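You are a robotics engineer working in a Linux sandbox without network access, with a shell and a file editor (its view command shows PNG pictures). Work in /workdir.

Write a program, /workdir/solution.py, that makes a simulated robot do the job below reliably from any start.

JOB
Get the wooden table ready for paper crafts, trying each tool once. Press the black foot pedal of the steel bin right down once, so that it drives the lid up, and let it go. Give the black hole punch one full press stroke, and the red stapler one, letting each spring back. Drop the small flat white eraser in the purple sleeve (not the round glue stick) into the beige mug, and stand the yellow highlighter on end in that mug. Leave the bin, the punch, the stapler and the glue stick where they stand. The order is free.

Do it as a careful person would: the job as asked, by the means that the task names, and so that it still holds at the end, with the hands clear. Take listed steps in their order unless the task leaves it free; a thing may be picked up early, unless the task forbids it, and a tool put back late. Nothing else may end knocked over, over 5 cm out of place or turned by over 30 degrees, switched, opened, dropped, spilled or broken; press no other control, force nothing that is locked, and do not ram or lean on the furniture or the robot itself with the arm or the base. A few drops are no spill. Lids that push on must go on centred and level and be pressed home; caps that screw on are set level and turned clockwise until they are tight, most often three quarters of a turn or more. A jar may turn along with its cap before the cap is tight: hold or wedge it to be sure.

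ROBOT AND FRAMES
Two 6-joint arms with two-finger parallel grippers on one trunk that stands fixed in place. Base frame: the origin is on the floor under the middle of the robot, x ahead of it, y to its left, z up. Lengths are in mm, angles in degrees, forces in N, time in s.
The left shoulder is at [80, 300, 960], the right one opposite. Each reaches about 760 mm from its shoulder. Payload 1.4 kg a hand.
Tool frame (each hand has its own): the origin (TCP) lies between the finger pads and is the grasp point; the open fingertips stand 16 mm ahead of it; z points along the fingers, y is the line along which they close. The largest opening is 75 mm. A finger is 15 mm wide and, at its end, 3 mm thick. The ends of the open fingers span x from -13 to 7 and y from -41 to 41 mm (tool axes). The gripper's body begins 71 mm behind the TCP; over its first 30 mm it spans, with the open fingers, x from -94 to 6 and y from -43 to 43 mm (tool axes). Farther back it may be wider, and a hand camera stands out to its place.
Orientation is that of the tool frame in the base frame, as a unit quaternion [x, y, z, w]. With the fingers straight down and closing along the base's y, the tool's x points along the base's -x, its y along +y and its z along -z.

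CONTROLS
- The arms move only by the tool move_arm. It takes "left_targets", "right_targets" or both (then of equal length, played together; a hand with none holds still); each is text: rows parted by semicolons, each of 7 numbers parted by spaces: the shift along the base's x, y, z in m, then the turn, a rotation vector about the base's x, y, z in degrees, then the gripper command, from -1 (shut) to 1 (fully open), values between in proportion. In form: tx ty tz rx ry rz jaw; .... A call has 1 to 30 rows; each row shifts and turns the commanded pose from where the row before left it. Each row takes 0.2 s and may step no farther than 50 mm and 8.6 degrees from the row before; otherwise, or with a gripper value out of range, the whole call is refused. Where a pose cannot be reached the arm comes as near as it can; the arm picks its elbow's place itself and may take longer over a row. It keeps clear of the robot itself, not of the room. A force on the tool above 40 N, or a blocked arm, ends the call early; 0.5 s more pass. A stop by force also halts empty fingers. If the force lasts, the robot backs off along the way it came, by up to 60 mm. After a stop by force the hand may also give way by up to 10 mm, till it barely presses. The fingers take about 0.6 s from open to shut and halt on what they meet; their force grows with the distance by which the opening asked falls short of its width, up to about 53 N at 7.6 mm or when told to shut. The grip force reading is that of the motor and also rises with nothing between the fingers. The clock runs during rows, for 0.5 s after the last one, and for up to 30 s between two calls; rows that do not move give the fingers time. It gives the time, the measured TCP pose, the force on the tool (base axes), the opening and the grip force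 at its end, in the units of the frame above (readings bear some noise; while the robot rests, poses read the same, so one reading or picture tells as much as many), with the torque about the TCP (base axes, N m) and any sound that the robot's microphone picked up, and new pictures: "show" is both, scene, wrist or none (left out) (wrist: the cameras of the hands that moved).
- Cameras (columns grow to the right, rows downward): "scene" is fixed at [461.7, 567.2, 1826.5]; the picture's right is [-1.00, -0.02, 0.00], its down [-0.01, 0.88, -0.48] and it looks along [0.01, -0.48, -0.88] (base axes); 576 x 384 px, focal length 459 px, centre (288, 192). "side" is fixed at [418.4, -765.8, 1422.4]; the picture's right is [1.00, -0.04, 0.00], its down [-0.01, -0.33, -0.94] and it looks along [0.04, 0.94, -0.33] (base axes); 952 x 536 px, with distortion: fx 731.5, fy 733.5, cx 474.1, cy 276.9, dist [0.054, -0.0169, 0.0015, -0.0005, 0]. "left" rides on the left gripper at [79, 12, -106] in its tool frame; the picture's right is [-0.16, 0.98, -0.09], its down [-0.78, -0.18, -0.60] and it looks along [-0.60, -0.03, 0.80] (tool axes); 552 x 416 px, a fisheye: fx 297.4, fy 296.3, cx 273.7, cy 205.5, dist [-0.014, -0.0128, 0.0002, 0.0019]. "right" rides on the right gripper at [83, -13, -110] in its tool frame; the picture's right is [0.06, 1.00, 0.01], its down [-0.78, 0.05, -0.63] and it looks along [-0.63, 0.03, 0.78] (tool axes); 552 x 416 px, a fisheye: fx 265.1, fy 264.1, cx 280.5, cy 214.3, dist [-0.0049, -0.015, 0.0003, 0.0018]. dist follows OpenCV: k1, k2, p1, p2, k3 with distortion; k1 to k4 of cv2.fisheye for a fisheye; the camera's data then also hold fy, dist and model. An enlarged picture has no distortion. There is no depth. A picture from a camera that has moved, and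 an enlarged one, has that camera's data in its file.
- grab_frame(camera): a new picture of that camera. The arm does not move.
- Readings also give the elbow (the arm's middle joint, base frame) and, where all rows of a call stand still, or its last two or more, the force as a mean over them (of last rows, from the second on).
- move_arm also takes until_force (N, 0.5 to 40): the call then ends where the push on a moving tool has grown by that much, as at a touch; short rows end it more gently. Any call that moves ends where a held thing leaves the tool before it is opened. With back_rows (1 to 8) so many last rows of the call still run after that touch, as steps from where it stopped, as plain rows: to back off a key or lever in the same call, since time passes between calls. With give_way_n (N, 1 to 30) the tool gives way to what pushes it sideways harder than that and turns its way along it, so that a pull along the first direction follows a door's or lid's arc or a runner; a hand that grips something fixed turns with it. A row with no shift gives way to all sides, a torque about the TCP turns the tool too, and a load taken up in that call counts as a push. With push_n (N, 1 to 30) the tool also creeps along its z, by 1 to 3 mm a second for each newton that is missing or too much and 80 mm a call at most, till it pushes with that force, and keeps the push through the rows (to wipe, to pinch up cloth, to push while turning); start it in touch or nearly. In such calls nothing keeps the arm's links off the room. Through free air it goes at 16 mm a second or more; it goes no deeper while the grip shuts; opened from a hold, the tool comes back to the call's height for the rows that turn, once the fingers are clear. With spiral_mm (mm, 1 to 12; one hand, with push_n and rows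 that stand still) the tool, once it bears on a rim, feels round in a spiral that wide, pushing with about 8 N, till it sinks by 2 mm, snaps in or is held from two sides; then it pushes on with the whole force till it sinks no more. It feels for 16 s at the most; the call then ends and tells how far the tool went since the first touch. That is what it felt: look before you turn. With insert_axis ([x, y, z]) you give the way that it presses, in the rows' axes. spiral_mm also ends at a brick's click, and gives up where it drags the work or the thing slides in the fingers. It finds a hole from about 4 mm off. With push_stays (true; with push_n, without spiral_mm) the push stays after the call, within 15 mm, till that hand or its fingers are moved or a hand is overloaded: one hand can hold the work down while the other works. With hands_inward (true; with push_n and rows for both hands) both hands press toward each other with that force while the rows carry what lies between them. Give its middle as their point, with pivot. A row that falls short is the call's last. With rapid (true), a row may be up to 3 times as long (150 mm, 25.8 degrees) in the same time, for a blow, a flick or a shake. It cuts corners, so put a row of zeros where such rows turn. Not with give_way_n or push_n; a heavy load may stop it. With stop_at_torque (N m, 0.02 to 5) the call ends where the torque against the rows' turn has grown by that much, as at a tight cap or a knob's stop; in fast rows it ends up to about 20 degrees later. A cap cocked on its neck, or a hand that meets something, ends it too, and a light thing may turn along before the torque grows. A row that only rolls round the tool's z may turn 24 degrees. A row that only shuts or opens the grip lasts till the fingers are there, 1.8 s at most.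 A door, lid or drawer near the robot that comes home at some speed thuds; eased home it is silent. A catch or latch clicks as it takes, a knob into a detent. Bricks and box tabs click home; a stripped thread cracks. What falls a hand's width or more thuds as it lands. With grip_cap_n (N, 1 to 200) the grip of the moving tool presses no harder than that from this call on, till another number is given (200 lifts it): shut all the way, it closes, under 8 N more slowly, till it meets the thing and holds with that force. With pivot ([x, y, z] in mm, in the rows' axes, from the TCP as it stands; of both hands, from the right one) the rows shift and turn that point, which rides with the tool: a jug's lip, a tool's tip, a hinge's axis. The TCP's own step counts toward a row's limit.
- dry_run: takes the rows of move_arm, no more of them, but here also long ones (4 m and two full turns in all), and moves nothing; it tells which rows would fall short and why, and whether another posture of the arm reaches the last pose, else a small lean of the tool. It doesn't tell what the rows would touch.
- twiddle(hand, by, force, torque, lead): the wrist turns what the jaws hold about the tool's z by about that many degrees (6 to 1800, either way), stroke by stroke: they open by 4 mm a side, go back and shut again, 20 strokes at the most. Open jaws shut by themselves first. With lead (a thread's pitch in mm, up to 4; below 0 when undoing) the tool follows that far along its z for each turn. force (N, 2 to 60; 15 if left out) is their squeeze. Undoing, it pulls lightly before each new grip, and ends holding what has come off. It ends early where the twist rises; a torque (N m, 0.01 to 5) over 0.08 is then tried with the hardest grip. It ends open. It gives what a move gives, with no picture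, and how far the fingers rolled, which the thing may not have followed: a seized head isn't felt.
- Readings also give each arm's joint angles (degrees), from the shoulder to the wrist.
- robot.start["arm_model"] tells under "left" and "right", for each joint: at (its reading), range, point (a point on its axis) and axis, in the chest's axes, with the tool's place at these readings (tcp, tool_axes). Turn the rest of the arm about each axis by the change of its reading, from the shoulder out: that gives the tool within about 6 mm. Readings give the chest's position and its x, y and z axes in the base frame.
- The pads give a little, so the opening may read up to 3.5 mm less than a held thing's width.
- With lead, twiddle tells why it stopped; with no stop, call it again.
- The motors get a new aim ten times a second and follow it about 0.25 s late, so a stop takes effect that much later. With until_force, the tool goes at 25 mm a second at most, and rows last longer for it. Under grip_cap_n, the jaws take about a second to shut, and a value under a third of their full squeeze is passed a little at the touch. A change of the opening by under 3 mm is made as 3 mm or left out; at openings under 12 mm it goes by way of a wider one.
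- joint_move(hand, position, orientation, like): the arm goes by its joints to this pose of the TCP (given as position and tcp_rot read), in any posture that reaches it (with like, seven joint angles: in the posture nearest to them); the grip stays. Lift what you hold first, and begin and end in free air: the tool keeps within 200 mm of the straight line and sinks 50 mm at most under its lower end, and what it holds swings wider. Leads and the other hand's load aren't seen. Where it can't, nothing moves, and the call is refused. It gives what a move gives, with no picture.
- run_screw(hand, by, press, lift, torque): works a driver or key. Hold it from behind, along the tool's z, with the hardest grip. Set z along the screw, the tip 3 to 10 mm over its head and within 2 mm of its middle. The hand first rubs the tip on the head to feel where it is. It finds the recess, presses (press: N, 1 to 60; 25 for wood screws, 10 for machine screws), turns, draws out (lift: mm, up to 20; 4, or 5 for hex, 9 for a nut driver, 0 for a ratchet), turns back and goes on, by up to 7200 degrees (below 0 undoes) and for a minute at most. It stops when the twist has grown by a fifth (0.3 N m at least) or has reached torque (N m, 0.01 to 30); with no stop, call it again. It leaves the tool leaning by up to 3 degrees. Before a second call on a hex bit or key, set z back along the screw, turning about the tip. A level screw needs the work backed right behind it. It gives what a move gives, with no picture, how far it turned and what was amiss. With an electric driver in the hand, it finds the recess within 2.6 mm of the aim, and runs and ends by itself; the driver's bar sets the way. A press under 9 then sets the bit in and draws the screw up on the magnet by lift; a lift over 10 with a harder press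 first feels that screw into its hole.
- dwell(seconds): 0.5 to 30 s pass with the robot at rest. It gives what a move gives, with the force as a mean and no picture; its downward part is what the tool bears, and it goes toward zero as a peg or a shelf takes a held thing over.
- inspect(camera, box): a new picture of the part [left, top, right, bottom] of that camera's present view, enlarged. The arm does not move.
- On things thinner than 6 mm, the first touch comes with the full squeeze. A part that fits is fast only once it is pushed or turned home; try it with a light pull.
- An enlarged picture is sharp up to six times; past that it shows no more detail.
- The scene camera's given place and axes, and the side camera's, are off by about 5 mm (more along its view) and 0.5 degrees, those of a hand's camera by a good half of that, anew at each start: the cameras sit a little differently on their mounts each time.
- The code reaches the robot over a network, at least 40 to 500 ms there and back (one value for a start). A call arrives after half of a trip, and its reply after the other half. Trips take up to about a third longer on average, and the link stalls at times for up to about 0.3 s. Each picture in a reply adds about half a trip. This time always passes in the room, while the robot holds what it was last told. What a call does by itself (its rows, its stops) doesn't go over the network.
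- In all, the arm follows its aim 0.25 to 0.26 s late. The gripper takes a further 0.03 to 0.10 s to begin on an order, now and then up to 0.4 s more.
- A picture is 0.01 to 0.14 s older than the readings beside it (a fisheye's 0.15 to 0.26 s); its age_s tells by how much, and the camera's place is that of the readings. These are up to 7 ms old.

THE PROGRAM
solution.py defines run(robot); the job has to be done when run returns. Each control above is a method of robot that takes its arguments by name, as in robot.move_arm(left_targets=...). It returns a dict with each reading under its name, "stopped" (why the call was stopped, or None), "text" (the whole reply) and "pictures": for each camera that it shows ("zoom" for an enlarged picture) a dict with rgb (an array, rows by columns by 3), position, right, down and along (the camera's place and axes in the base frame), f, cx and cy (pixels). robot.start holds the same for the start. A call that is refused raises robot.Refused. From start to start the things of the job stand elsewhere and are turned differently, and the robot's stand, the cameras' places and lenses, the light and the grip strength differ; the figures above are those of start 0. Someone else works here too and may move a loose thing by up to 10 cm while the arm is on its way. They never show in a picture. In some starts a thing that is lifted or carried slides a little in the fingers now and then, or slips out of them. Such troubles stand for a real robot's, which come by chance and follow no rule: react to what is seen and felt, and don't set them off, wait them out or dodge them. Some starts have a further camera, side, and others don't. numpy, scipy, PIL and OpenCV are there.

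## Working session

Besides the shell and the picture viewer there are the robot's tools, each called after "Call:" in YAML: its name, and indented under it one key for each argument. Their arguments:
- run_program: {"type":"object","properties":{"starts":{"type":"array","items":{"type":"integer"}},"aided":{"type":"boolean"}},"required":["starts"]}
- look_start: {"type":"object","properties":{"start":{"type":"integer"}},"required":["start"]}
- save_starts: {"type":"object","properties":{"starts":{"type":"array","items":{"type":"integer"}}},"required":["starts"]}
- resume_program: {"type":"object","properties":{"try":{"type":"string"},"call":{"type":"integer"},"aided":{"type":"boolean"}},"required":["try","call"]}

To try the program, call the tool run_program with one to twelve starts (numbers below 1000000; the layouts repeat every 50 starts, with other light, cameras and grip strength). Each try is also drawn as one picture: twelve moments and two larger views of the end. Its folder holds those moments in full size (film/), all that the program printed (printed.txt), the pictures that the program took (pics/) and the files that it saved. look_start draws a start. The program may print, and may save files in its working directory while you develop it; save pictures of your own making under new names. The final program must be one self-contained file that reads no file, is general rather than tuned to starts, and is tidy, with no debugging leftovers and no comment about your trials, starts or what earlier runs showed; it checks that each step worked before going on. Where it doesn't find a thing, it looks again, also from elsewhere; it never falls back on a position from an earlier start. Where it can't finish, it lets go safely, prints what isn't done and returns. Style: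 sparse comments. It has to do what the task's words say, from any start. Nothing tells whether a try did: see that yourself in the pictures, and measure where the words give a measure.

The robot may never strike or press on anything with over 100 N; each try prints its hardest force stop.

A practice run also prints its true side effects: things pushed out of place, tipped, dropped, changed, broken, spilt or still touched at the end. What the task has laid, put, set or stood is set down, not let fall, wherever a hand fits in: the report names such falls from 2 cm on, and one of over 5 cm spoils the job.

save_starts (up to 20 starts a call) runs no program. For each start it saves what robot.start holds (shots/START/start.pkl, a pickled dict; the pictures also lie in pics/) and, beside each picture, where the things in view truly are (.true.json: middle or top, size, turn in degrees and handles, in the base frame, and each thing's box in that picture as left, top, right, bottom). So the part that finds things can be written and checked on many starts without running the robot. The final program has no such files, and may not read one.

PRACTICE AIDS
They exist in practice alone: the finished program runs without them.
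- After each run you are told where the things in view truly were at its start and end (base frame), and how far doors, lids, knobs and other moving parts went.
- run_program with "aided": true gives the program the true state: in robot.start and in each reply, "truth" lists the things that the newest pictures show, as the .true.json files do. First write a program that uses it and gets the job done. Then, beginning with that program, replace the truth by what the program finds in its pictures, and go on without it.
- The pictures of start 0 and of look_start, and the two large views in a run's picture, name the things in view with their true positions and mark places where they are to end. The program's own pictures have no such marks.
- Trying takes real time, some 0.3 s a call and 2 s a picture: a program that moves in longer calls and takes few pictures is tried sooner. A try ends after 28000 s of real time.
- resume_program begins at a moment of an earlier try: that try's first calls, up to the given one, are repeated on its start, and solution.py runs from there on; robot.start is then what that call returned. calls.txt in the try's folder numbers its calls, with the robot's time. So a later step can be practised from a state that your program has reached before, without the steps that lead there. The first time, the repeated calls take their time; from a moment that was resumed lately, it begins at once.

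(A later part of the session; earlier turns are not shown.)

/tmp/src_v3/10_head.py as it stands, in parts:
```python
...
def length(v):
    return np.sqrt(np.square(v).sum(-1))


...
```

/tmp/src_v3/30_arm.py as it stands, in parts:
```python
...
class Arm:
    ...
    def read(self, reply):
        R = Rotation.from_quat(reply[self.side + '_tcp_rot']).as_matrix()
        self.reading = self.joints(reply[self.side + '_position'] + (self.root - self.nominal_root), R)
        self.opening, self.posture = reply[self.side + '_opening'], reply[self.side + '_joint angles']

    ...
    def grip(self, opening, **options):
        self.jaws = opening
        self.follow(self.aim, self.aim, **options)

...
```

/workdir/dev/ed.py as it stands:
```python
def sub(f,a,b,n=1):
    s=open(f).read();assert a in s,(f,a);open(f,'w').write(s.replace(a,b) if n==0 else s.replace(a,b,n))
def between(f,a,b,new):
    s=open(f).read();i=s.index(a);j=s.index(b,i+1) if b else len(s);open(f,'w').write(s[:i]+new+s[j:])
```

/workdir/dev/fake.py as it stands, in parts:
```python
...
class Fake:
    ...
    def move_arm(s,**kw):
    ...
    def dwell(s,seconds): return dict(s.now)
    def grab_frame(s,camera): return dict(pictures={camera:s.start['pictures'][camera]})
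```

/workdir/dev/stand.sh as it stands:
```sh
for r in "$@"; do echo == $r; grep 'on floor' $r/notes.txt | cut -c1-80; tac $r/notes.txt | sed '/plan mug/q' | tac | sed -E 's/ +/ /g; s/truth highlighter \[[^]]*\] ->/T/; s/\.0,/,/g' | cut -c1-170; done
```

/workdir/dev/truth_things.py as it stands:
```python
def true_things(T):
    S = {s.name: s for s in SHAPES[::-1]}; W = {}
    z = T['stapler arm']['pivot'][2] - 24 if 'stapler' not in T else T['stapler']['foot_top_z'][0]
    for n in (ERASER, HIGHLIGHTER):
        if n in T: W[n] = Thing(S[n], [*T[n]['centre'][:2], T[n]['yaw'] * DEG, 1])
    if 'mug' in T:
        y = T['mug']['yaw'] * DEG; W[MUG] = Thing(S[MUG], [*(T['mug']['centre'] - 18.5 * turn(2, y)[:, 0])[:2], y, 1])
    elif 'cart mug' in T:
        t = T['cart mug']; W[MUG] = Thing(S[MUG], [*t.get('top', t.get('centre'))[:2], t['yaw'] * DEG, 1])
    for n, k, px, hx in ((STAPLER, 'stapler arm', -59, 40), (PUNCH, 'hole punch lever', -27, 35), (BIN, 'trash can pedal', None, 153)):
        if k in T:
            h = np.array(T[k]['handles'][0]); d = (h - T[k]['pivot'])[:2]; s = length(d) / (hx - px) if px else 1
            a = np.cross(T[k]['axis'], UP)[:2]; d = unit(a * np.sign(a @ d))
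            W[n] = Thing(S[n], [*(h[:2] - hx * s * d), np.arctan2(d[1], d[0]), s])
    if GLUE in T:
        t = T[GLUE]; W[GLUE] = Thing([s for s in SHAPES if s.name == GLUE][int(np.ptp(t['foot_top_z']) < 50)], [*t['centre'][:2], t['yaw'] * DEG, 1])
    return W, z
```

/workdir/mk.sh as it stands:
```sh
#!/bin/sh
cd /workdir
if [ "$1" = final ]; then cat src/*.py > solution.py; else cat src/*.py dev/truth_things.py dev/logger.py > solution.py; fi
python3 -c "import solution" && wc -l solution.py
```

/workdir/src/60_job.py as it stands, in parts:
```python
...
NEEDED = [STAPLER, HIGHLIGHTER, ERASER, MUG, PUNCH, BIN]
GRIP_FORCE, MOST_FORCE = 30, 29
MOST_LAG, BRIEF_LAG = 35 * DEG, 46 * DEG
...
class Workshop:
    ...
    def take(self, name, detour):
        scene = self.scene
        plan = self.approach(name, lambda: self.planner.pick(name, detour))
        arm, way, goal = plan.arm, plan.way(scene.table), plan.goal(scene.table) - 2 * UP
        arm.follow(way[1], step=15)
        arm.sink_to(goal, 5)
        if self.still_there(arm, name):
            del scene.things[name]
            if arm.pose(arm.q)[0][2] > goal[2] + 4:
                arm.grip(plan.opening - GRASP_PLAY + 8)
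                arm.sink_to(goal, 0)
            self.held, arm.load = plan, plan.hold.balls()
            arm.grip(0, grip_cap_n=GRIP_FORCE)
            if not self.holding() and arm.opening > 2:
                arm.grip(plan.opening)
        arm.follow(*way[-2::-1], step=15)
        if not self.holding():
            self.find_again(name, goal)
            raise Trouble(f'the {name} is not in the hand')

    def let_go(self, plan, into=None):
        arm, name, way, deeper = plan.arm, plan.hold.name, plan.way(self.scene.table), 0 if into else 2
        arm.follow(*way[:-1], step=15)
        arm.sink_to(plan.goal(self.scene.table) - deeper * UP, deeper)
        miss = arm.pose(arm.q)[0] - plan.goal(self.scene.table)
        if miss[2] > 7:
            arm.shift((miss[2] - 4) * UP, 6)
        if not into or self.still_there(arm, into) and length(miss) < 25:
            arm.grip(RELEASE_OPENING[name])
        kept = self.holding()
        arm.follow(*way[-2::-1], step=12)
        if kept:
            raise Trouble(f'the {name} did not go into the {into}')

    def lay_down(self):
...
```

```bash
cd /workdir && sed -n 117,121p runs/047_start430/calls.txt; grep -n "plan highlighter" -A9 runs/028_start220/notes.txt | cut -c1-150; cat > solution.py <<'E'
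def show(r):
    t = [t for t in r['truth'] if t['name'] == 'highlighter']
    print(r['clock'], r['left_opening'], r['left_finger_force'], t and (t[0]['centre'], t[0]['yaw']))
def run(robot):
    robot.grab_frame(camera='left')
    show(robot.start)
    for cap in (6, 30):
        show(robot.move_arm(left_targets='0 0 0 0 0 0 -1; 0 0 0 0 0 0 -1', grip_cap_n=cap))
E
```

```text
117 202.3 s move_arm
118 203.1 s move_arm
119 203.3 s grab_frame
120 205.6 s move_arm
121 207.5 s move_arm
82:[111|27] plan highlighter left cost 92 tilt 20 bank 0 20 True [ -1.   40.6  71.3  60.5  18.6 112.7]
83-[112|27]    at [-2.6 -2.9 30.1] rot 1 lag 1 aimz -8 open 68.8 [0.4, -0.6, 2.0] 
84-[113|27]    at [ 0.9 -0.1  1.3] rot 1 lag 1 aimz -12 open 68.8 [2.4, -0.7, 5.7] 
85-[114|27]    at [ 0.7 -0.2  1.2] rot 1 lag 1 aimz -15 open 68.8 [5.1, -1.5, 6.9] 
86-[115|27]    at [ 0.7 -0.2  1. ] rot 2 lag 2 aimz -16 open 68.8 [4.5, -2.6, 6.8] 
87-[117|28]       truth highlighter [586.0, 413.0, 907.0] -> [560.0, 443.0, 906.0] 76.0 167
88-[117|28]    at [-2.6  5.1  0. ] rot 2 lag 2 aimz -16 open 15.8 [0.9, -1.4, 6.8] 
89-[118|28]       truth highlighter [560.0, 443.0, 906.0] -> [559.0, 438.0, 959.0] 76.0 168
90-[118|28]    at [-7.4 -1.2 55.8] rot 1 lag 1 aimz 3 open 15.8 [-2.4, 0.2, -1.6] 
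91-[119|28]       truth highlighter [559.0, 438.0, 959.0] -> [736.0, 294.0, 1075.0] -48.0 85
```

Call:
resume_program:
  try: "047_start430"
  call: 119
  aided: true

```text
start 430: the program ran to its end; ended at 208 s after 3 calls; force stops 0; side effects: highlighter is still touched; picture: runs/048_start430/film.png
truly, at the start (base frame, mm): trash can pedal middle [704.0, -402.0, 944.0], turned to -0.0 degrees (shut 0.0, open 6.0); hole punch lever middle [759.0, 15.0, 960.0], turned to -0.0 degrees (shut 0.0, open 16.0); stapler arm middle [609.0, -68.0, 949.0], turned to -0.0 degrees (shut 0.0, open 9.0); eraser middle [545.0, 50.0, 911.0], turned 116.0 degrees; cart mug top [716.0, 183.0, 910.0], turned 54.0 degrees; highlighter middle [529.0, 308.0, 914.0], turned -29.0 degrees; stapler middle [610.0, -67.0, 922.0], turned -127.0 degrees; mug middle [726.0, 198.0, 955.0], turned 54.0 degrees; trash can middle [813.0, -299.0, 1078.0], turned -47.0 degrees
truly, at the end (base frame, mm): trash can pedal middle [704.0, -402.0, 944.0], turned to -0.0 degrees (shut 0.0, open 6.0); hole punch lever middle [760.0, 16.0, 960.0], turned to -0.0 degrees (shut 0.0, open 16.0); stapler arm middle [609.0, -68.0, 949.0], turned to -0.0 degrees (shut 0.0, open 9.0); eraser middle [724.0, 185.0, 916.0], turned -139.0 degrees; cart mug top [716.0, 183.0, 910.0], turned 54.0 degrees; highlighter middle [519.0, 291.0, 913.0], turned -48.0 degrees; mug middle [726.0, 198.0, 955.0], turned 54.0 degrees; glue stick middle [849.0, 201.0, 955.0], turned 170.0 degrees; stapler middle [610.0, -67.0, 922.0], turned -127.0 degrees; hole punch middle [764.0, 24.0, 923.0], turned -29.0 degrees
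truly, parts that move: trash can pedal turns from 0 (shut) to 6 (open) degrees: -0 at the start, -0 to 6.5 on the way, -0 at the end; hole punch lever turns from 0 (shut) to 16 (open) degrees: -0 at the start, -0 to 16 on the way, -0 at the end; stapler arm turns from 0 (shut) to 9 (open) degrees: -0 at the start, -0 to 9 on the way, -0 at the end; trash can lid turns from 0 (shut) to 94 (open) degrees: -0 at the start, -0 to 11.5 on the way, -0 at the end
203.3 44.6 0.4 ([529.0, 308.0, 914.0], -29.0)
206.6 15.6 6.5 ([519.0, 292.0, 913.0], -48.0)
207.6 15.0 31.5 ([519.0, 291.0, 913.0], -48.0)
```

```bash
cd /workdir && sed -n 115,118p runs/028_start220/calls.txt; cat > solution.py <<'E'
def show(r):
    t = [t for t in r['truth'] if t['name'] == 'highlighter']
    print(r['clock'], r['left_position'], r['left_opening'], r['left_finger_force'], t and (t[0]['centre'], t[0]['yaw']))
def run(robot):
    robot.grab_frame(camera='left')
    show(robot.start)
    show(robot.move_arm(left_targets='0 0 0 0 0 0 -1; 0 0 0 0 0 0 -1', grip_cap_n=6))
    show(robot.dwell(seconds=.5))
    show(robot.dwell(seconds=.5))
    show(robot.move_arm(left_targets='0 0 0 0 0 0 -1; 0 0 0 0 0 0 -1', grip_cap_n=6))
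    show(robot.move_arm(left_targets='0 0 0 0 0 0 -1; 0 0 0 0 0 0 -1', grip_cap_n=30))
E
```

```text
115 177.6 s move_arm
116 177.7 s grab_frame
117 181.1 s move_arm
118 182.9 s move_arm
```

Call:
resume_program:
  try: "028_start220"
  call: 116
  aided: true

```text
start 220: the program ran to its end; ended at 187 s after 6 calls; force stops 0; side effects: highlighter is still touched; picture: runs/049_start220/film.png
truly, at the start (base frame, mm): trash can pedal middle [651.0, -351.0, 937.0], turned to -0.0 degrees (shut 0.0, open 6.0); hole punch lever middle [771.0, 64.0, 952.0], turned to -0.0 degrees (shut 0.0, open 16.0); stapler arm middle [613.0, -9.0, 938.0], turned to -0.0 degrees (shut 0.0, open 9.0); eraser middle [542.0, 136.0, 904.0], turned 11.0 degrees; cart mug top [728.0, 297.0, 903.0], turned -172.0 degrees; highlighter middle [586.0, 413.0, 907.0], turned 38.0 degrees; mug middle [710.0, 294.0, 948.0], turned -172.0 degrees; stapler middle [613.0, -8.0, 914.0], turned -114.0 degrees
truly, at the end (base frame, mm): trash can pedal middle [651.0, -351.0, 937.0], turned to -0.0 degrees (shut 0.0, open 6.0); hole punch lever middle [771.0, 64.0, 952.0], turned to -0.0 degrees (shut 0.0, open 16.0); stapler arm middle [613.0, -9.0, 938.0], turned to -0.0 degrees (shut 0.0, open 9.0); eraser middle [731.0, 308.0, 914.0], turned -2.0 degrees; cart mug top [728.0, 297.0, 903.0], turned -172.0 degrees; highlighter middle [565.0, 438.0, 907.0], turned 68.0 degrees; mug middle [710.0, 294.0, 948.0], turned -172.0 degrees; glue stick middle [870.0, 257.0, 943.0], turned 118.0 degrees; hole punch middle [779.0, 70.0, 916.0], turned -53.0 degrees; stapler middle [613.0, -8.0, 914.0], turned -114.0 degrees
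truly, parts that move: trash can pedal turns from 0 (shut) to 6 (open) degrees: -0 at the start, -0 to 6.5 on the way, -0 at the end; hole punch lever turns from 0 (shut) to 16 (open) degrees: -0 at the start, -0 to 16 on the way, -0 at the end; stapler arm turns from 0 (shut) to 9 (open) degrees: -0 at the start, -0 to 9 on the way, -0 at the end; trash can lid turns from 0 (shut) to 94 (open) degrees: -0 at the start, -0 to 26.5 on the way, -0 at the end
177.7 [547.9, 385.3, 916.3] 68.8 0.4 ([586.0, 413.0, 907.0], 38.0)
182.6 [541.5, 387.3, 915.3] 15.4 8.1 ([565.0, 438.0, 907.0], 68.0)
183.6 [541.5, 387.3, 915.3] 15.4 8.4 ([565.0, 438.0, 907.0], 68.0)
184.7 [541.5, 387.3, 915.3] 15.4 8.2 ([565.0, 438.0, 907.0], 68.0)
185.7 [541.5, 387.3, 915.3] 15.4 7.8 ([565.0, 438.0, 907.0], 68.0)
186.7 [541.4, 387.4, 915.4] 14.9 25.8 ([565.0, 438.0, 907.0], 68.0)
```

```bash
cd /workdir && python3 - <<'E'
exec(open('/workdir/dev/ed.py').read())
f='src/60_job.py'
sub(f,"GRIP_FORCE, MOST_FORCE = 30, 29","GENTLE_GRIP, FIRM_GRIP, MOST_FORCE = 6, 30, 29")
sub(f,'''            arm.grip(0, grip_cap_n=GRIP_FORCE)
''','''            # A gentle grip shuts slowly, so a thing that lies askew turns into line without being flicked.
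            arm.grip(0, grip_cap_n=GENTLE_GRIP)
            arm.grip(0, grip_cap_n=FIRM_GRIP)
''')
sub(f,'''        if kept:
''','''        if kept:
            self.held = self.held._replace(direct=length(miss) < 25)
''')
E
for f in $(grep -l "held thing left\|slipped out\|not in the hand" runs/0[1-4]*/notes.txt); do echo -n "$f: " | cut -c6-17 | tr '\n' ' '; grep -B6 -A8 -m1 "TROUBLE.*\(held thing left\|slipped out\|not in the hand\)" $f | grep "plan \|STAND\|truth [eh]\|TROUBLE" | sed 's/\.0//g;s/  */ /g;s/truth //;s/TROUBLE the//' | cut -c1-62 | tr '\n' '|' | cut -c1-330; done
```

```text
010_start0/n [115|24] highlighter [487, 368, 909] -> [480, 374, 909] -121 1|[116|24] highlighter [480, 374, 909] -> [476, 362, 909] -119 0|[116|24]  left arm stopped (stopped in row 6 (left hand): the |
011_start0/n [124|34] highlighter [487, 368, 909] -> [482, 376, 909] -121 1|[125|34] highlighter [482, 376, 909] -> [472, 357, 909] -120 1|[127|34]  left arm stopped in row 6 (left hand): the held thin|[136|39] plan highlighter left cost 34 tilt 30 bank 0 30 True |[142|40] highlighter [470, 359, 909] -> [463, 347, 957] -121 2|
011_start6/n [118|28] highlighter [550, 286, 901] -> [541, 275, 901] 62 0|[120|28]  left arm stopped in row 6 (left hand): the held thin|[129|33] plan highlighter left cost 28 tilt 30 bank 0 30 True |
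016_start22/ [95|22] eraser [610, 78, 900] -> [637, 83, 900] 108 0|[96|22] eraser [637, 83, 900] -> [641, 84, 900] 105 0|[97|22]  eraser is not in the hand|[114|31] plan eraser left cost 179 tilt 40 bank 35 -20 True [-|
018_start4/n [90|19] eraser [396, 43, 911] -> [393, 46, 911] -131 2|[91|19] eraser [393, 46, 911] -> [394, 40, 916] -157 90|[93|19]  left arm stopped in row 6 (left hand): the held thing|
019_start59/ [129|32]  highlighter is not in the hand|[134|35] plan highlighter left cost 143 tilt 31 bank -10 -30 F|
021_start123 [122|28]  highlighter is not in the hand|[126|30] plan highlighter left cost 70 tilt 20 bank 0 20 True |[132|31] highlighter [498, 392, 902] -> [488, 398, 902] -113 8|
022_start86/ [128|32]  highlighter is not in the hand|[132|34] plan highlighter left cost 107 tilt 28 bank -20 20 Tr|[139|35] highlighter [648, 287, 913] -> [669, 288, 913] 110 74|
023_start100 [116|26] highlighter [487, 368, 909] -> [482, 376, 909] -121 1|[117|26] highlighter [482, 376, 909] -> [473, 364, 909] -122 0|[119|26]  left arm stopped in row 6 (left hand): the held thin|[128|31] plan highlighter left cost 54 tilt 20 bank 0 20 True |[134|32] highlighter [473, 364, 909] -> [463, 371, 909] -111 1|
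023_start123 [118|26] highlighter [582, 398, 902] -> [575, 402, 902] -112 1|[119|26] highlighter [575, 402, 902] -> [566, 401, 902] -114 1|[121|26]  left arm stopped in row 6 (left hand): the held thin|[130|31] plan highlighter left cost 46 tilt 31 bank 10 30 True|
023_start86/ [106|23] eraser [634, 35, 910] -> [631, 30, 910] 125 0|[107|23] eraser [631, 30, 910] -> [622, 37, 910] 109 0|[109|23]  left arm stopped in row 6 (left hand): the held thin|[118|28] plan eraser left cost 158 tilt 42 bank 15 -40 True [-|
024_start160 [120|28] highlighter [524, 468, 903] -> [506, 405, 902] -74 16|[127|31]  highlighter is not in the hand|[131|33] plan highlighter left cost 44 tilt 22 bank -10 20 Tru|[138|34] highlighter [510, 402, 902] -> [500, 409, 959] -73 16|
024_start163 [144|44] highlighter [521, 194, 908] -> [517, 184, 908] -64 86|[145|44] highlighter [517, 184, 908] -> [499, 203, 908] -65 90|[147|44]  left arm stopped in row 6 (left hand): the held thin|[156|49] plan highlighter left cost 55 tilt 30 bank 0 30 True |
025_start175 [101|24]  eraser is not in the hand|[111|30] plan eraser left cost 69 tilt 41 bank 10 -40 True [-2|
026_start159 [95|19] eraser [466, 106, 909] -> [461, 107, 970] 48 0|[98|19]  left arm stopped in row 7 (left hand): the held thing|[115|28] plan eraser left cost 65 tilt 10 bank 10 0 True [-23.|
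026_start179 [133|30] highlighter [739, 204, 917] -> [743, 198, 917] -117 1|[134|30] highlighter [743, 198, 917] -> [807, 187, 917] -104 1|[140|33]  highlighter is not in the hand|[140|33] TROUBLE no hand can get at the highlighter|[140|33] TROUBLE no hand can get at the highlighter|[140|33] TROUBLE no hand can get at the highlighter|[140|33
026_start182 [125|31]  highlighter is not in the hand|[129|33] plan highlighter left cost 114 tilt 10 bank 0 -10 Fal|
026_start187 [86|18] plan eraser left cost 62 tilt 10 bank 10 0 True [-24.4|[95|19]  left arm stopped in row 5 (left hand): the held thing|[104|24] plan eraser left cost 62 tilt 10 bank 10 0 True [-24.|[110|25] eraser [495, 151, 913] -> [492, 151, 978] 68 12|
027_start129 [88|18] eraser [566, 25, 914] -> [578, 32, 914] -59 0|[99|24]  eraser is not in the hand|[103|26] plan eraser left cost 100 tilt 33 bank 15 -30 True [-|[110|27] eraser [578, 32, 914] -> [582, 33, 915] -60 2|
027_start159 [101|19] eraser [466, 106, 909] -> [466, 109, 914] 76 90|[103|19]  left arm stopped in row 6 (left hand): the held thin|[117|27] plan eraser left cost 58 tilt 5 bank -5 0 True [-20.2|
028_start203 [117|25] highlighter [483, 416, 899] -> [470, 421, 899] 69 72|[127|31]  highlighter is not in the hand|[131|33] plan highlighter left cost 22 tilt 30 bank 0 30 True |
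028_start214 [104|24]  eraser is not in the hand|[108|26] plan eraser left cost 74 tilt 40 bank 5 -40 True [-21|
028_start236 [121|30] highlighter [586, 254, 913] -> [637, 310, 913] 94 35|[132|36]  highlighter is not in the hand|[136|38] plan highlighter left cost 80 tilt 28 bank -20 20 Tru|[141|39] highlighter [637, 310, 913] -> [647, 309, 913] 98 18|
030_start254 [139|33] highlighter [570, 140, 914] -> [562, 152, 972] -80 53|[140|33] highlighter [562, 152, 972] -> [587, 224, 913] -71 90|[142|33]  left arm stopped in row 5 (left hand): the held thin|[150|37] plan highlighter left cost 31 tilt 30 bank 0 30 True |
032_start329 [73|24]  highlighter is not in the hand|
033_start329 [45|12] eraser [582, 161, 932] -> [574, 154, 919] -21 0|[50|15]  highlighter is not in the hand|
036_start372 [130|31]  highlighter is not in the hand|[134|33] plan highlighter left cost 231 tilt 54 bank 25 -50 Fa|
039_start365 [124|26] highlighter [535, 249, 918] -> [545, 246, 918] 84 0 [|[125|26] highlighter [545, 246, 918] -> [566, 248, 918] 85 126|[127|26]  left arm stopped in row 5 (left hand): the held thin|[137|32] plan highlighter left cost 59 tilt 22 bank -10 20 Tru|
039_start372 [123|28] highlighter [718, 307, 903] -> [708, 309, 902] -16 18|[125|28]  left arm stopped in row 5 (left hand): the held thin|[134|33] plan highlighter left cost 138 tilt 40 bank 5 -40 Fal|
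047_start430 [166|52] STAND lean [-0. 5.5] at top [-14.5 8. ] foot [ 20. -2|[167|52] highlighter [726, 190, 1065] -> [712, 174, 963] 141 5|[169|52]  left arm stopped in row 9 (left hand): the held thin|
```

```bash
cd /workdir && ./mk.sh
```

```text
1613 solution.py
```

Call:
run_program:
  starts: [480,470,460,481,467,452,472,479]
  aided: true

```text
start 480: the program ran to its end; ended at 344 s after 215 calls; force stops 0; side effects: none; picture: runs/050_start480/film.png
truly, at the start (base frame, mm): trash can pedal middle [704.0, -402.0, 944.0], turned to -0.0 degrees (shut 0.0, open 6.0); hole punch lever middle [759.0, 15.0, 960.0], turned to -0.0 degrees (shut 0.0, open 16.0); stapler arm middle [609.0, -68.0, 949.0], turned to -0.0 degrees (shut 0.0, open 9.0); eraser middle [545.0, 50.0, 911.0], turned 116.0 degrees; cart mug top [716.0, 183.0, 910.0], turned 54.0 degrees; highlighter middle [529.0, 308.0, 914.0], turned -29.0 degrees; stapler middle [610.0, -67.0, 922.0], turned -127.0 degrees; mug middle [726.0, 198.0, 955.0], turned 54.0 degrees; trash can middle [813.0, -299.0, 1078.0], turned -47.0 degrees
truly, at the end (base frame, mm): trash can pedal middle [704.0, -402.0, 944.0], turned to -0.0 degrees (shut 0.0, open 6.0); hole punch lever middle [760.0, 16.0, 960.0], turned to -0.0 degrees (shut 0.0, open 16.0); stapler arm middle [609.0, -68.0, 949.0], turned to -0.0 degrees (shut 0.0, open 9.0); eraser middle [714.0, 180.0, 916.0], turned -179.0 degrees; cart mug top [716.0, 183.0, 910.0], turned 54.0 degrees; highlighter middle [712.0, 187.0, 961.0], turned -137.0 degrees; stapler middle [610.0, -67.0, 922.0], turned -127.0 degrees
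truly, parts that move: trash can pedal turns from 0 (shut) to 6 (open) degrees: -0 at the start, -0 to 6.5 on the way, -0 at the end; hole punch lever turns from 0 (shut) to 16 (open) degrees: -0 at the start, -0 to 16 on the way, -0 at the end; stapler arm turns from 0 (shut) to 9 (open) degrees: -0 at the start, -0 to 9 on the way, -0 at the end; trash can lid turns from 0 (shut) to 94 (open) degrees: -0 at the start, -0 to 18 on the way, -0 at the end
the left arm stopped in row 8 (left hand): the held thing left the tool; the commanded pose is now the measured one
the left arm stopped in row 9 (left hand): the held thing left the tool; the commanded pose is now the measured one
Done.

start 470: the program ran to its end; ended at 219 s after 136 calls; force stops 0; side effects: none; picture: runs/050_start470/film.png
truly, at the start (base frame, mm): trash can pedal middle [651.0, -351.0, 937.0], turned to -0.0 degrees (shut 0.0, open 6.0); hole punch lever middle [771.0, 64.0, 952.0], turned to -0.0 degrees (shut 0.0, open 16.0); stapler arm middle [613.0, -9.0, 938.0], turned to -0.0 degrees (shut 0.0, open 9.0); eraser middle [542.0, 136.0, 904.0], turned 11.0 degrees; cart mug top [728.0, 297.0, 903.0], turned -172.0 degrees; highlighter middle [586.0, 413.0, 907.0], turned 38.0 degrees; mug middle [710.0, 294.0, 948.0], turned -172.0 degrees; stapler middle [613.0, -8.0, 914.0], turned -114.0 degrees; hole punch middle [778.0, 70.0, 916.0], turned -53.0 degrees
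truly, at the end (base frame, mm): trash can pedal middle [651.0, -351.0, 937.0], turned to -0.0 degrees (shut 0.0, open 6.0); hole punch lever middle [771.0, 64.0, 952.0], turned to -0.0 degrees (shut 0.0, open 16.0); stapler arm middle [613.0, -9.0, 938.0], turned to -0.0 degrees (shut 0.0, open 9.0); eraser middle [727.0, 305.0, 909.0], turned -35.0 degrees; cart mug top [728.0, 297.0, 903.0], turned -172.0 degrees; highlighter middle [719.0, 283.0, 964.0], turned 107.0 degrees; stapler middle [613.0, -8.0, 914.0], turned -114.0 degrees; mug middle [710.0, 294.0, 948.0], turned -172.0 degrees
truly, parts that move: trash can pedal turns from 0 (shut) to 6 (open) degrees: -0 at the start, -0 to 6.5 on the way, -0 at the end; hole punch lever turns from 0 (shut) to 16 (open) degrees: -0 at the start, -0 to 16 on the way, -0 at the end; stapler arm turns from 0 (shut) to 9 (open) degrees: -0 at the start, -0 to 9 on the way, -0 at the end; trash can lid turns from 0 (shut) to 94 (open) degrees: -0 at the start, -0 to 23.9 on the way, -0 at the end
Done.

start 460: the program ran to its end; ended at 220 s after 143 calls; force stops 0; side effects: none; picture: runs/050_start460/film.png
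truly, at the start (base frame, mm): trash can pedal middle [485.0, -244.0, 933.0], turned to -0.0 degrees (shut 0.0, open 6.0); hole punch lever middle [670.0, 75.0, 949.0], turned to -0.0 degrees (shut 0.0, open 16.0); stapler arm middle [523.0, 13.0, 935.0], turned to -0.0 degrees (shut 0.0, open 9.0); eraser middle [480.0, 143.0, 900.0], turned 32.0 degrees; cart mug top [588.0, 216.0, 899.0], turned -18.0 degrees; highlighter middle [524.0, 468.0, 903.0], turned -7.0 degrees; mug middle [605.0, 211.0, 944.0], turned -18.0 degrees; trash can middle [635.0, -242.0, 1067.0], turned -89.0 degrees; stapler middle [523.0, 14.0, 910.0], turned -67.0 degrees; hole punch middle [676.0, 83.0, 912.0], turned -37.0 degrees
truly, at the end (base frame, mm): trash can pedal middle [485.0, -244.0, 933.0], turned to -0.0 degrees (shut 0.0, open 6.0); hole punch lever middle [670.0, 75.0, 949.0], turned to -0.0 degrees (shut 0.0, open 16.0); stapler arm middle [523.0, 13.0, 935.0], turned to -0.0 degrees (shut 0.0, open 9.0); eraser middle [594.0, 209.0, 905.0], turned 22.0 degrees; cart mug top [588.0, 216.0, 899.0], turned -18.0 degrees; highlighter middle [579.0, 229.0, 960.0], turned -76.0 degrees; mug middle [606.0, 211.0, 944.0], turned -18.0 degrees; trash can middle [635.0, -242.0, 1067.0], turned -89.0 degrees; trash can lid middle [634.0, -242.0, 1257.0], turned to -0.0 degrees (shut 0.0, open 94.0); stapler middle [523.0, 14.0, 910.0], turned -67.0 degrees
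truly, parts that move: trash can pedal turns from 0 (shut) to 6 (open) degrees: -0 at the start, -0 to 6.5 on the way, -0 at the end; hole punch lever turns from 0 (shut) to 16 (open) degrees: -0 at the start, -0 to 16 on the way, -0 at the end; stapler arm turns from 0 (shut) to 9 (open) degrees: -0 at the start, -0 to 9 on the way, -0 at the end; trash can lid turns from 0 (shut) to 94 (open) degrees: -0 at the start, -0 to 24 on the way, -0 at the end
Done.

start 481: the program ran to its end; ended at 246 s after 165 calls; force stops 0; side effects: none; picture: runs/050_start481/film.png
truly, at the start (base frame, mm): trash can pedal middle [522.0, -346.0, 932.0], turned to -0.0 degrees (shut 0.0, open 6.0); hole punch lever middle [698.0, -4.0, 951.0], turned to -0.0 degrees (shut 0.0, open 16.0); stapler arm middle [545.0, -50.0, 937.0], turned to -0.0 degrees (shut 0.0, open 9.0); eraser middle [503.0, 84.0, 899.0], turned -37.0 degrees; cart mug top [622.0, 131.0, 898.0], turned 23.0 degrees; highlighter middle [608.0, 323.0, 902.0], turned 80.0 degrees; mug middle [639.0, 138.0, 943.0], turned 23.0 degrees; stapler middle [546.0, -48.0, 910.0], turned -134.0 degrees; trash can middle [668.0, -312.0, 1066.0], turned -77.0 degrees; glue stick middle [807.0, 165.0, 938.0], turned 126.0 degrees; hole punch middle [707.0, -9.0, 912.0], turned -117.0 degrees
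truly, at the end (base frame, mm): trash can pedal middle [522.0, -346.0, 932.0], turned to -0.0 degrees (shut 0.0, open 6.0); hole punch lever middle [698.0, -4.0, 951.0], turned to -0.0 degrees (shut 0.0, open 16.0); stapler arm middle [545.0, -50.0, 937.0], turned to -0.0 degrees (shut 0.0, open 9.0); eraser middle [626.0, 142.0, 904.0], turned -55.0 degrees; cart mug top [622.0, 131.0, 898.0], turned 23.0 degrees; highlighter middle [615.0, 116.0, 959.0], turned 12.0 degrees; stapler middle [546.0, -49.0, 910.0], turned -134.0 degrees; trash can middle [668.0, -312.0, 1066.0], turned -77.0 degrees; mug middle [639.0, 138.0, 943.0], turned 23.0 degrees; trash can lid middle [667.0, -312.0, 1256.0], turned to -0.0 degrees (shut 0.0, open 94.0)
truly, parts that move: trash can pedal turns from 0 (shut) to 6 (open) degrees: -0 at the start, -0 to 6.5 on the way, -0 at the end; hole punch lever turns from 0 (shut) to 16 (open) degrees: -0 at the start, -0 to 16 on the way, -0 at the end; stapler arm turns from 0 (shut) to 9 (open) degrees: -0 at the start, -0 to 9 on the way, -0 at the end; trash can lid turns from 0 (shut) to 94 (open) degrees: -0 at the start, -0 to 20.3 on the way, -0 at the end
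the highlighter is not in the hand
Done.

start 467: the program ran to its end; ended at 310 s after 192 calls; force stops 0; side effects: none; picture: runs/050_start467/film.png
truly, at the start (base frame, mm): trash can pedal middle [519.0, -279.0, 930.0], turned to -0.0 degrees (shut 0.0, open 6.0); hole punch lever middle [661.0, -9.0, 945.0], turned to -0.0 degrees (shut 0.0, open 16.0); stapler arm middle [487.0, -63.0, 934.0], turned to -0.0 degrees (shut 0.0, open 9.0); eraser middle [458.0, 77.0, 897.0], turned -118.0 degrees; cart mug top [514.0, 189.0, 896.0], turned -44.0 degrees; highlighter middle [507.0, 388.0, 900.0], turned -171.0 degrees; mug middle [527.0, 176.0, 941.0], turned -44.0 degrees; stapler middle [488.0, -62.0, 908.0], turned -141.0 degrees; trash can middle [654.0, -214.0, 1064.0], turned -64.0 degrees
truly, at the end (base frame, mm): trash can pedal middle [519.0, -279.0, 930.0], turned to -0.0 degrees (shut 0.0, open 6.0); hole punch lever middle [661.0, -9.0, 945.0], turned to -0.0 degrees (shut 0.0, open 16.0); stapler arm middle [487.0, -63.0, 934.0], turned to -0.0 degrees (shut 0.0, open 9.0); eraser middle [518.0, 174.0, 902.0], turned 17.0 degrees; cart mug top [514.0, 189.0, 896.0], turned -44.0 degrees; highlighter middle [503.0, 198.0, 957.0], turned -41.0 degrees; mug middle [527.0, 176.0, 941.0], turned -44.0 degrees; stapler middle [488.0, -62.0, 908.0], turned -141.0 degrees; trash can middle [654.0, -214.0, 1064.0], turned -64.0 degrees; trash can lid middle [653.0, -215.0, 1254.0], turned to -0.0 degrees (shut 0.0, open 94.0)
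truly, parts that move: trash can pedal turns from 0 (shut) to 6 (open) degrees: -0 at the start, -0 to 6.5 on the way, -0 at the end; hole punch lever turns from 0 (shut) to 16 (open) degrees: -0 at the start, -0 to 16 on the way, -0 at the end; stapler arm turns from 0 (shut) to 9 (open) degrees: -0 at the start, -0 to 9 on the way, -0 at the end; trash can lid turns from 0 (shut) to 94 (open) degrees: -0 at the start, -0 to 18.9 on the way, -0 at the end
Done.

start 452: the program ran to its end; ended at 232 s after 145 calls; force stops 0; side effects: none; picture: runs/050_start452/film.png
truly, at the start (base frame, mm): trash can pedal middle [552.0, -68.0, 933.0], turned to -0.0 degrees (shut 0.0, open 6.0); hole punch lever middle [646.0, 112.0, 951.0], turned to -0.0 degrees (shut 0.0, open 16.0); stapler arm middle [498.0, 34.0, 935.0], turned to -0.0 degrees (shut 0.0, open 9.0); eraser middle [437.0, 174.0, 899.0], turned 145.0 degrees; cart mug top [532.0, 236.0, 899.0], turned 24.0 degrees; highlighter middle [501.0, 410.0, 902.0], turned 166.0 degrees; mug middle [549.0, 243.0, 944.0], turned 24.0 degrees; stapler middle [497.0, 35.0, 910.0], turned -75.0 degrees; trash can middle [665.0, -166.0, 1066.0], turned -131.0 degrees; hole punch middle [654.0, 105.0, 913.0], turned -129.0 degrees
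truly, at the end (base frame, mm): trash can pedal middle [552.0, -68.0, 933.0], turned to -0.0 degrees (shut 0.0, open 6.0); hole punch lever middle [646.0, 112.0, 951.0], turned to -0.0 degrees (shut 0.0, open 16.0); stapler arm middle [498.0, 34.0, 935.0], turned to -0.0 degrees (shut 0.0, open 9.0); eraser middle [537.0, 222.0, 904.0], turned -171.0 degrees; cart mug top [532.0, 236.0, 899.0], turned 24.0 degrees; highlighter middle [533.0, 236.0, 951.0], turned -38.0 degrees; mug middle [549.0, 243.0, 944.0], turned 24.0 degrees; stapler middle [497.0, 35.0, 910.0], turned -75.0 degrees; trash can middle [665.0, -166.0, 1066.0], turned -131.0 degrees; hole punch middle [654.0, 105.0, 913.0], turned -129.0 degrees
truly, parts that move: trash can pedal turns from 0 (shut) to 6 (open) degrees: -0 at the start, -0 to 6.5 on the way, -0 at the end; hole punch lever turns from 0 (shut) to 16 (open) degrees: -0 at the start, -0 to 16 on the way, -0 at the end; stapler arm turns from 0 (shut) to 9 (open) degrees: -0 at the start, -0 to 9 on the way, -0 at the end; trash can lid turns from 0 (shut) to 94 (open) degrees: -0 at the start, -0 to 26.6 on the way, -0 at the end
Done.

start 472: the program ran to its end; ended at 256 s after 171 calls; force stops 0; side effects: none; picture: runs/050_start472/film.png
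truly, at the start (base frame, mm): trash can pedal middle [551.0, -278.0, 933.0], turned to -0.0 degrees (shut 0.0, open 6.0); hole punch lever middle [737.0, -51.0, 950.0], turned to -0.0 degrees (shut 0.0, open 16.0); stapler arm middle [588.0, -80.0, 938.0], turned to -0.0 degrees (shut 0.0, open 9.0); eraser middle [548.0, 45.0, 900.0], turned 129.0 degrees; cart mug top [618.0, 180.0, 899.0], turned -4.0 degrees; highlighter middle [718.0, 308.0, 903.0], turned -16.0 degrees; mug middle [636.0, 178.0, 944.0], turned -4.0 degrees; stapler middle [589.0, -79.0, 911.0], turned -147.0 degrees; trash can middle [692.0, -330.0, 1066.0], turned -110.0 degrees; hole punch middle [746.0, -47.0, 912.0], turned -71.0 degrees
truly, at the end (base frame, mm): trash can pedal middle [551.0, -278.0, 933.0], turned to -0.0 degrees (shut 0.0, open 6.0); hole punch lever middle [737.0, -51.0, 950.0], turned to -0.0 degrees (shut 0.0, open 16.0); stapler arm middle [588.0, -80.0, 938.0], turned to -0.0 degrees (shut 0.0, open 9.0); eraser middle [611.0, 168.0, 905.0], turned 166.0 degrees; cart mug top [618.0, 180.0, 899.0], turned -4.0 degrees; highlighter middle [620.0, 193.0, 960.0], turned 28.0 degrees; mug middle [636.0, 178.0, 944.0], turned -4.0 degrees; stapler middle [589.0, -79.0, 911.0], turned -147.0 degrees; trash can middle [692.0, -330.0, 1066.0], turned -110.0 degrees
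truly, parts that move: trash can pedal turns from 0 (shut) to 6 (open) degrees: -0 at the start, -0 to 6.5 on the way, -0 at the end; hole punch lever turns from 0 (shut) to 16 (open) degrees: -0 at the start, -0 to 16 on the way, -0 at the end; stapler arm turns from 0 (shut) to 9 (open) degrees: -0 at the start, -0 to 9 on the way, -0 at the end; trash can lid turns from 0 (shut) to 94 (open) degrees: -0 at the start, -0 to 26.3 on the way, -0 at the end
Done.

start 479: the program ran to its end; ended at 272 s after 178 calls; force stops 0; side effects: none; picture: runs/050_start479/film.png
truly, at the start (base frame, mm): trash can pedal middle [600.0, -344.0, 948.0], turned to -0.0 degrees (shut 0.0, open 6.0); hole punch lever middle [709.0, -78.0, 963.0], turned to -0.0 degrees (shut 0.0, open 16.0); stapler arm middle [560.0, -151.0, 948.0], turned to -0.0 degrees (shut 0.0, open 9.0); eraser middle [516.0, -8.0, 914.0], turned -63.0 degrees; cart mug top [576.0, 154.0, 914.0], turned 148.0 degrees; highlighter middle [673.0, 259.0, 917.0], turned -152.0 degrees; mug middle [561.0, 164.0, 959.0], turned 148.0 degrees; stapler middle [561.0, -150.0, 924.0], turned -105.0 degrees
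truly, at the end (base frame, mm): trash can pedal middle [600.0, -344.0, 948.0], turned to -0.0 degrees (shut 0.0, open 6.0); hole punch lever middle [709.0, -78.0, 963.0], turned to -0.0 degrees (shut 0.0, open 16.0); stapler arm middle [560.0, -151.0, 948.0], turned to -0.0 degrees (shut 0.0, open 9.0); eraser middle [576.0, 136.0, 919.0], turned -1.0 degrees; cart mug top [576.0, 154.0, 914.0], turned 148.0 degrees; highlighter middle [578.0, 164.0, 975.0], turned 28.0 degrees; stapler middle [561.0, -150.0, 924.0], turned -105.0 degrees; mug middle [561.0, 164.0, 959.0], turned 148.0 degrees
truly, parts that move: trash can pedal turns from 0 (shut) to 6 (open) degrees: -0 at the start, -0 to 6.5 on the way, -0 at the end; hole punch lever turns from 0 (shut) to 16 (open) degrees: -0 at the start, -0 to 16 on the way, -0 at the end; stapler arm turns from 0 (shut) to 9 (open) degrees: -0 at the start, -0 to 9 on the way, -0 at the end; trash can lid turns from 0 (shut) to 94 (open) degrees: -0 at the start, -0 to 31.8 on the way, -0 at the end
Done.
```

```bash
cd /workdir && python3 dev/grips.py 50 12; sh dev/stand.sh runs/050_* | cut -c1-200 | head -50; grep -h "TROUBLE\|SLID\|GONE" runs/050*/notes.txt | cut -c1-120
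```

```text
43 050_start480 ('left', '103', '30', '0', '30', 'True') 13 21 -22 7
31 050_start470 ('left', '107', '30', '0', '30', 'True') 7 -1 0 2
22 050_start460 ('left', '72', '30', '0', '30', 'True') 7 0 0 2
12 050_start452 ('left', '68', '30', '5', '30', 'True') 2 0 -1 4
9 050_start467 ('left', '24', '30', '0', '30', 'True') 1 0 0 2
3 050_start472 ('left', '45', '31', '-10', '30', 'True') 3 1 0 0
2 050_start479 ('left', '43', '30', '-5', '30', 'True') -1 -1 0 2
0 050_start481 ('left', '55', '18', '-15', '10', 'True') 3 1 0 0
0 050_start480 ('left', '55', '20', '0', '20', 'True') -3 0 0 0
9 4 [0. 0.] [3. 1.] [-3 -1  3  3]
== runs/050_start452
[102|23] on floor [  4.7 -14.5 190. ] true [  4.9 -13.5 189. ] eye [-21.7  34.2 
[132|36] plan mug left cost 12 tilt 50 bank -0 37 True [ 3.1 13.9 91.2 36.8 -34.6 35.8]
[133|36] ODD 2.70 times; it has an f, cx and cy of its own
[134|37] ODD 2.27 times; it has an f, cx and cy of its own
[134|38] in hand highlighter [35.2 0. 38.1] 37 -> [37.1 0. 36.2] 34 true [41.8 -0.4 34.2]
[134|38] STAND lean [ 2. -2.] at top [ 2. -2.] foot [-12. 12. 5.4] closing [ 0.7 0.7 -0. ] mug [529.6 235.4] holds 37 34
[135|38] T [517, 248, 965.0] -39.0 81 [903, 1027.0]
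[135|38] at [0.9 0. 8.2] rot 1 lag 1 aimz 7 open 16.0 [4.1, 0, 1.2] 
[136|38] T [517, 248, 960.0] -41.0 81 [898, 1022.0]
[136|38] at [ 0.1 -0.6 3.4] rot 1 lag 1 aimz 3 open 16.0 [5.5, 1, 1.8] 
[140|41] T [533, 236, 951.0] -38.0 54 [896, 1005.0]
[140|41] at [-0.2 -0.9 3. ] rot 1 lag 1 aimz 4 open 33.0 [0.1, 0.4, -0.4] 
[144|42] shows highlighter True
== runs/050_start460
[109|25] on floor [ 6.8 -7.7 30. ] true [ 5.6 -7.7 22. ] eye [-62.6  -2.2 256.9]
[126|31] plan mug left cost 18 tilt 57 bank -0 30 True [ 2.2 21. 85.6 27. -38.1 30.4]
[127|31] ODD 3.60 times; it has an f, cx and cy of its own
[128|32] ODD 2.78 times; it has an f, cx and cy of its own
[128|33] in hand highlighter [39.8 0. 32.1] 30 -> [39. 0. 33.1] 32 true [45.8 -0.2 36.3]
[128|33] STAND lean [ 2. -2.] at top [ 2. -2.] foot [-12. 16. 5.4] closing [ 0.7 0.7 -0. ] mug [588.5 215. ] holds 30 30
[129|33] T [578, 227, 961.0] 166.0 88 [899, 1022.0]
[129|33] at [1.2 0.5 8.8] rot 2 lag 2 aimz 6 open 14.8 [6.3, -0.5, 2.2] 
[130|33] T [581, 227, 960.0] 151.0 89 [899, 1022.0]
[130|33] at [2.2 0.5 7.8] rot 0 lag 0 aimz -2 open 14.8 [3.6, 0.4, 2.9] 
[131|33] at [1.3 0.5 7.7] rot 0 lag 0 aimz -2 open 14.8 [7.7, -0.1, 2.4] 
[132|33] at [1.1 0.4 7.7] rot 0 lag 0 aimz 2 open 14.8 [3.2, -1.2, -0.2] 
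[136|36] T [578, 229, 960.0] -59.0 91 [899, 1022.0]
[136|36] at [-0.8 -0.6 6.2] rot 0 lag 0 aimz 3 open 33.1 [1.7, 0.5, 0.4] 
[140|37] shows highlighter False
[141|37] ODD 4.65 times; it has an f, cx and cy of its own
[142|38] ODD 3.55 times; it has an f, cx and cy of its own
[142|39] shows highlighter True
== runs/050_start467
[132|32] on floor [  2.6 -12.9  20. ] true [  4.3 -14.9  17. ] eye [ 23.4 -26.3 
[179|44] plan mug left cost 12 tilt 57 bank -0 30 True [ -2.4 10.4 102.6 18.3 -34.7 26.5]
[180|44] ODD 2.93 times; it has an f, cx and cy of its own
[181|45] ODD 3.49 times; it has an f, cx and cy of its own
[181|46] in hand highlighter [39.8 0. 32.1] 30 -> [39. 0. 33.1] 32 true [40.6 0.5 33.5]
[181|46] STAND lean [ 2. -2.] at top [ 2. -2.] foot [-12. 12. 5.4] closing [ 0.7 0.7 -0. ] mug [513.4 189.8] holds 30 30
[182|46] T [504, 196, 964.0] -34.0 87 [902, 1025.0]
[182|46] at [ 0. -0.1 9. ] rot 1 lag 1 aimz 6 open 15.9 [6, -0.1, 1.8] 
[183|46] T [504, 196, 958.0] -38.0 88 [896, 1019.0]
[183|46] at [ 0.2 -0.1 2.4] rot 1 lag 1 aimz 3 open 15.9 [2.7, 0.7, 1.8] 
[187|49] T [501, 200, 957.0] 134.0 92 [896, 1019.0]
[187|49] at [ 0.6 -0.3 2.5] rot 1 lag 1 aimz 3 open 32.9 [1.5, -0.1, 1.5] 
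[188|49] T [503, 198, 957.0] -43.0 89 [896, 1018.0]
[191|50] shows highlighter True
== runs/050_start470
[106|25] on floor [ -2.7   8.2 320. ] true [ -1.3   8.4 325. ] eye [-72.9 -96.5 
[139|32] TROUBLE the left arm stopped in row 8 (left hand): the held thing left the tool; the commanded pose is now the 
[158|38] TROUBLE the left arm stopped in row 9 (left hand): the held thing left the tool; the commanded pose is now the 
[126|29] GONE highlighter
[132|32] TROUBLE the highlighter is not in the hand
```

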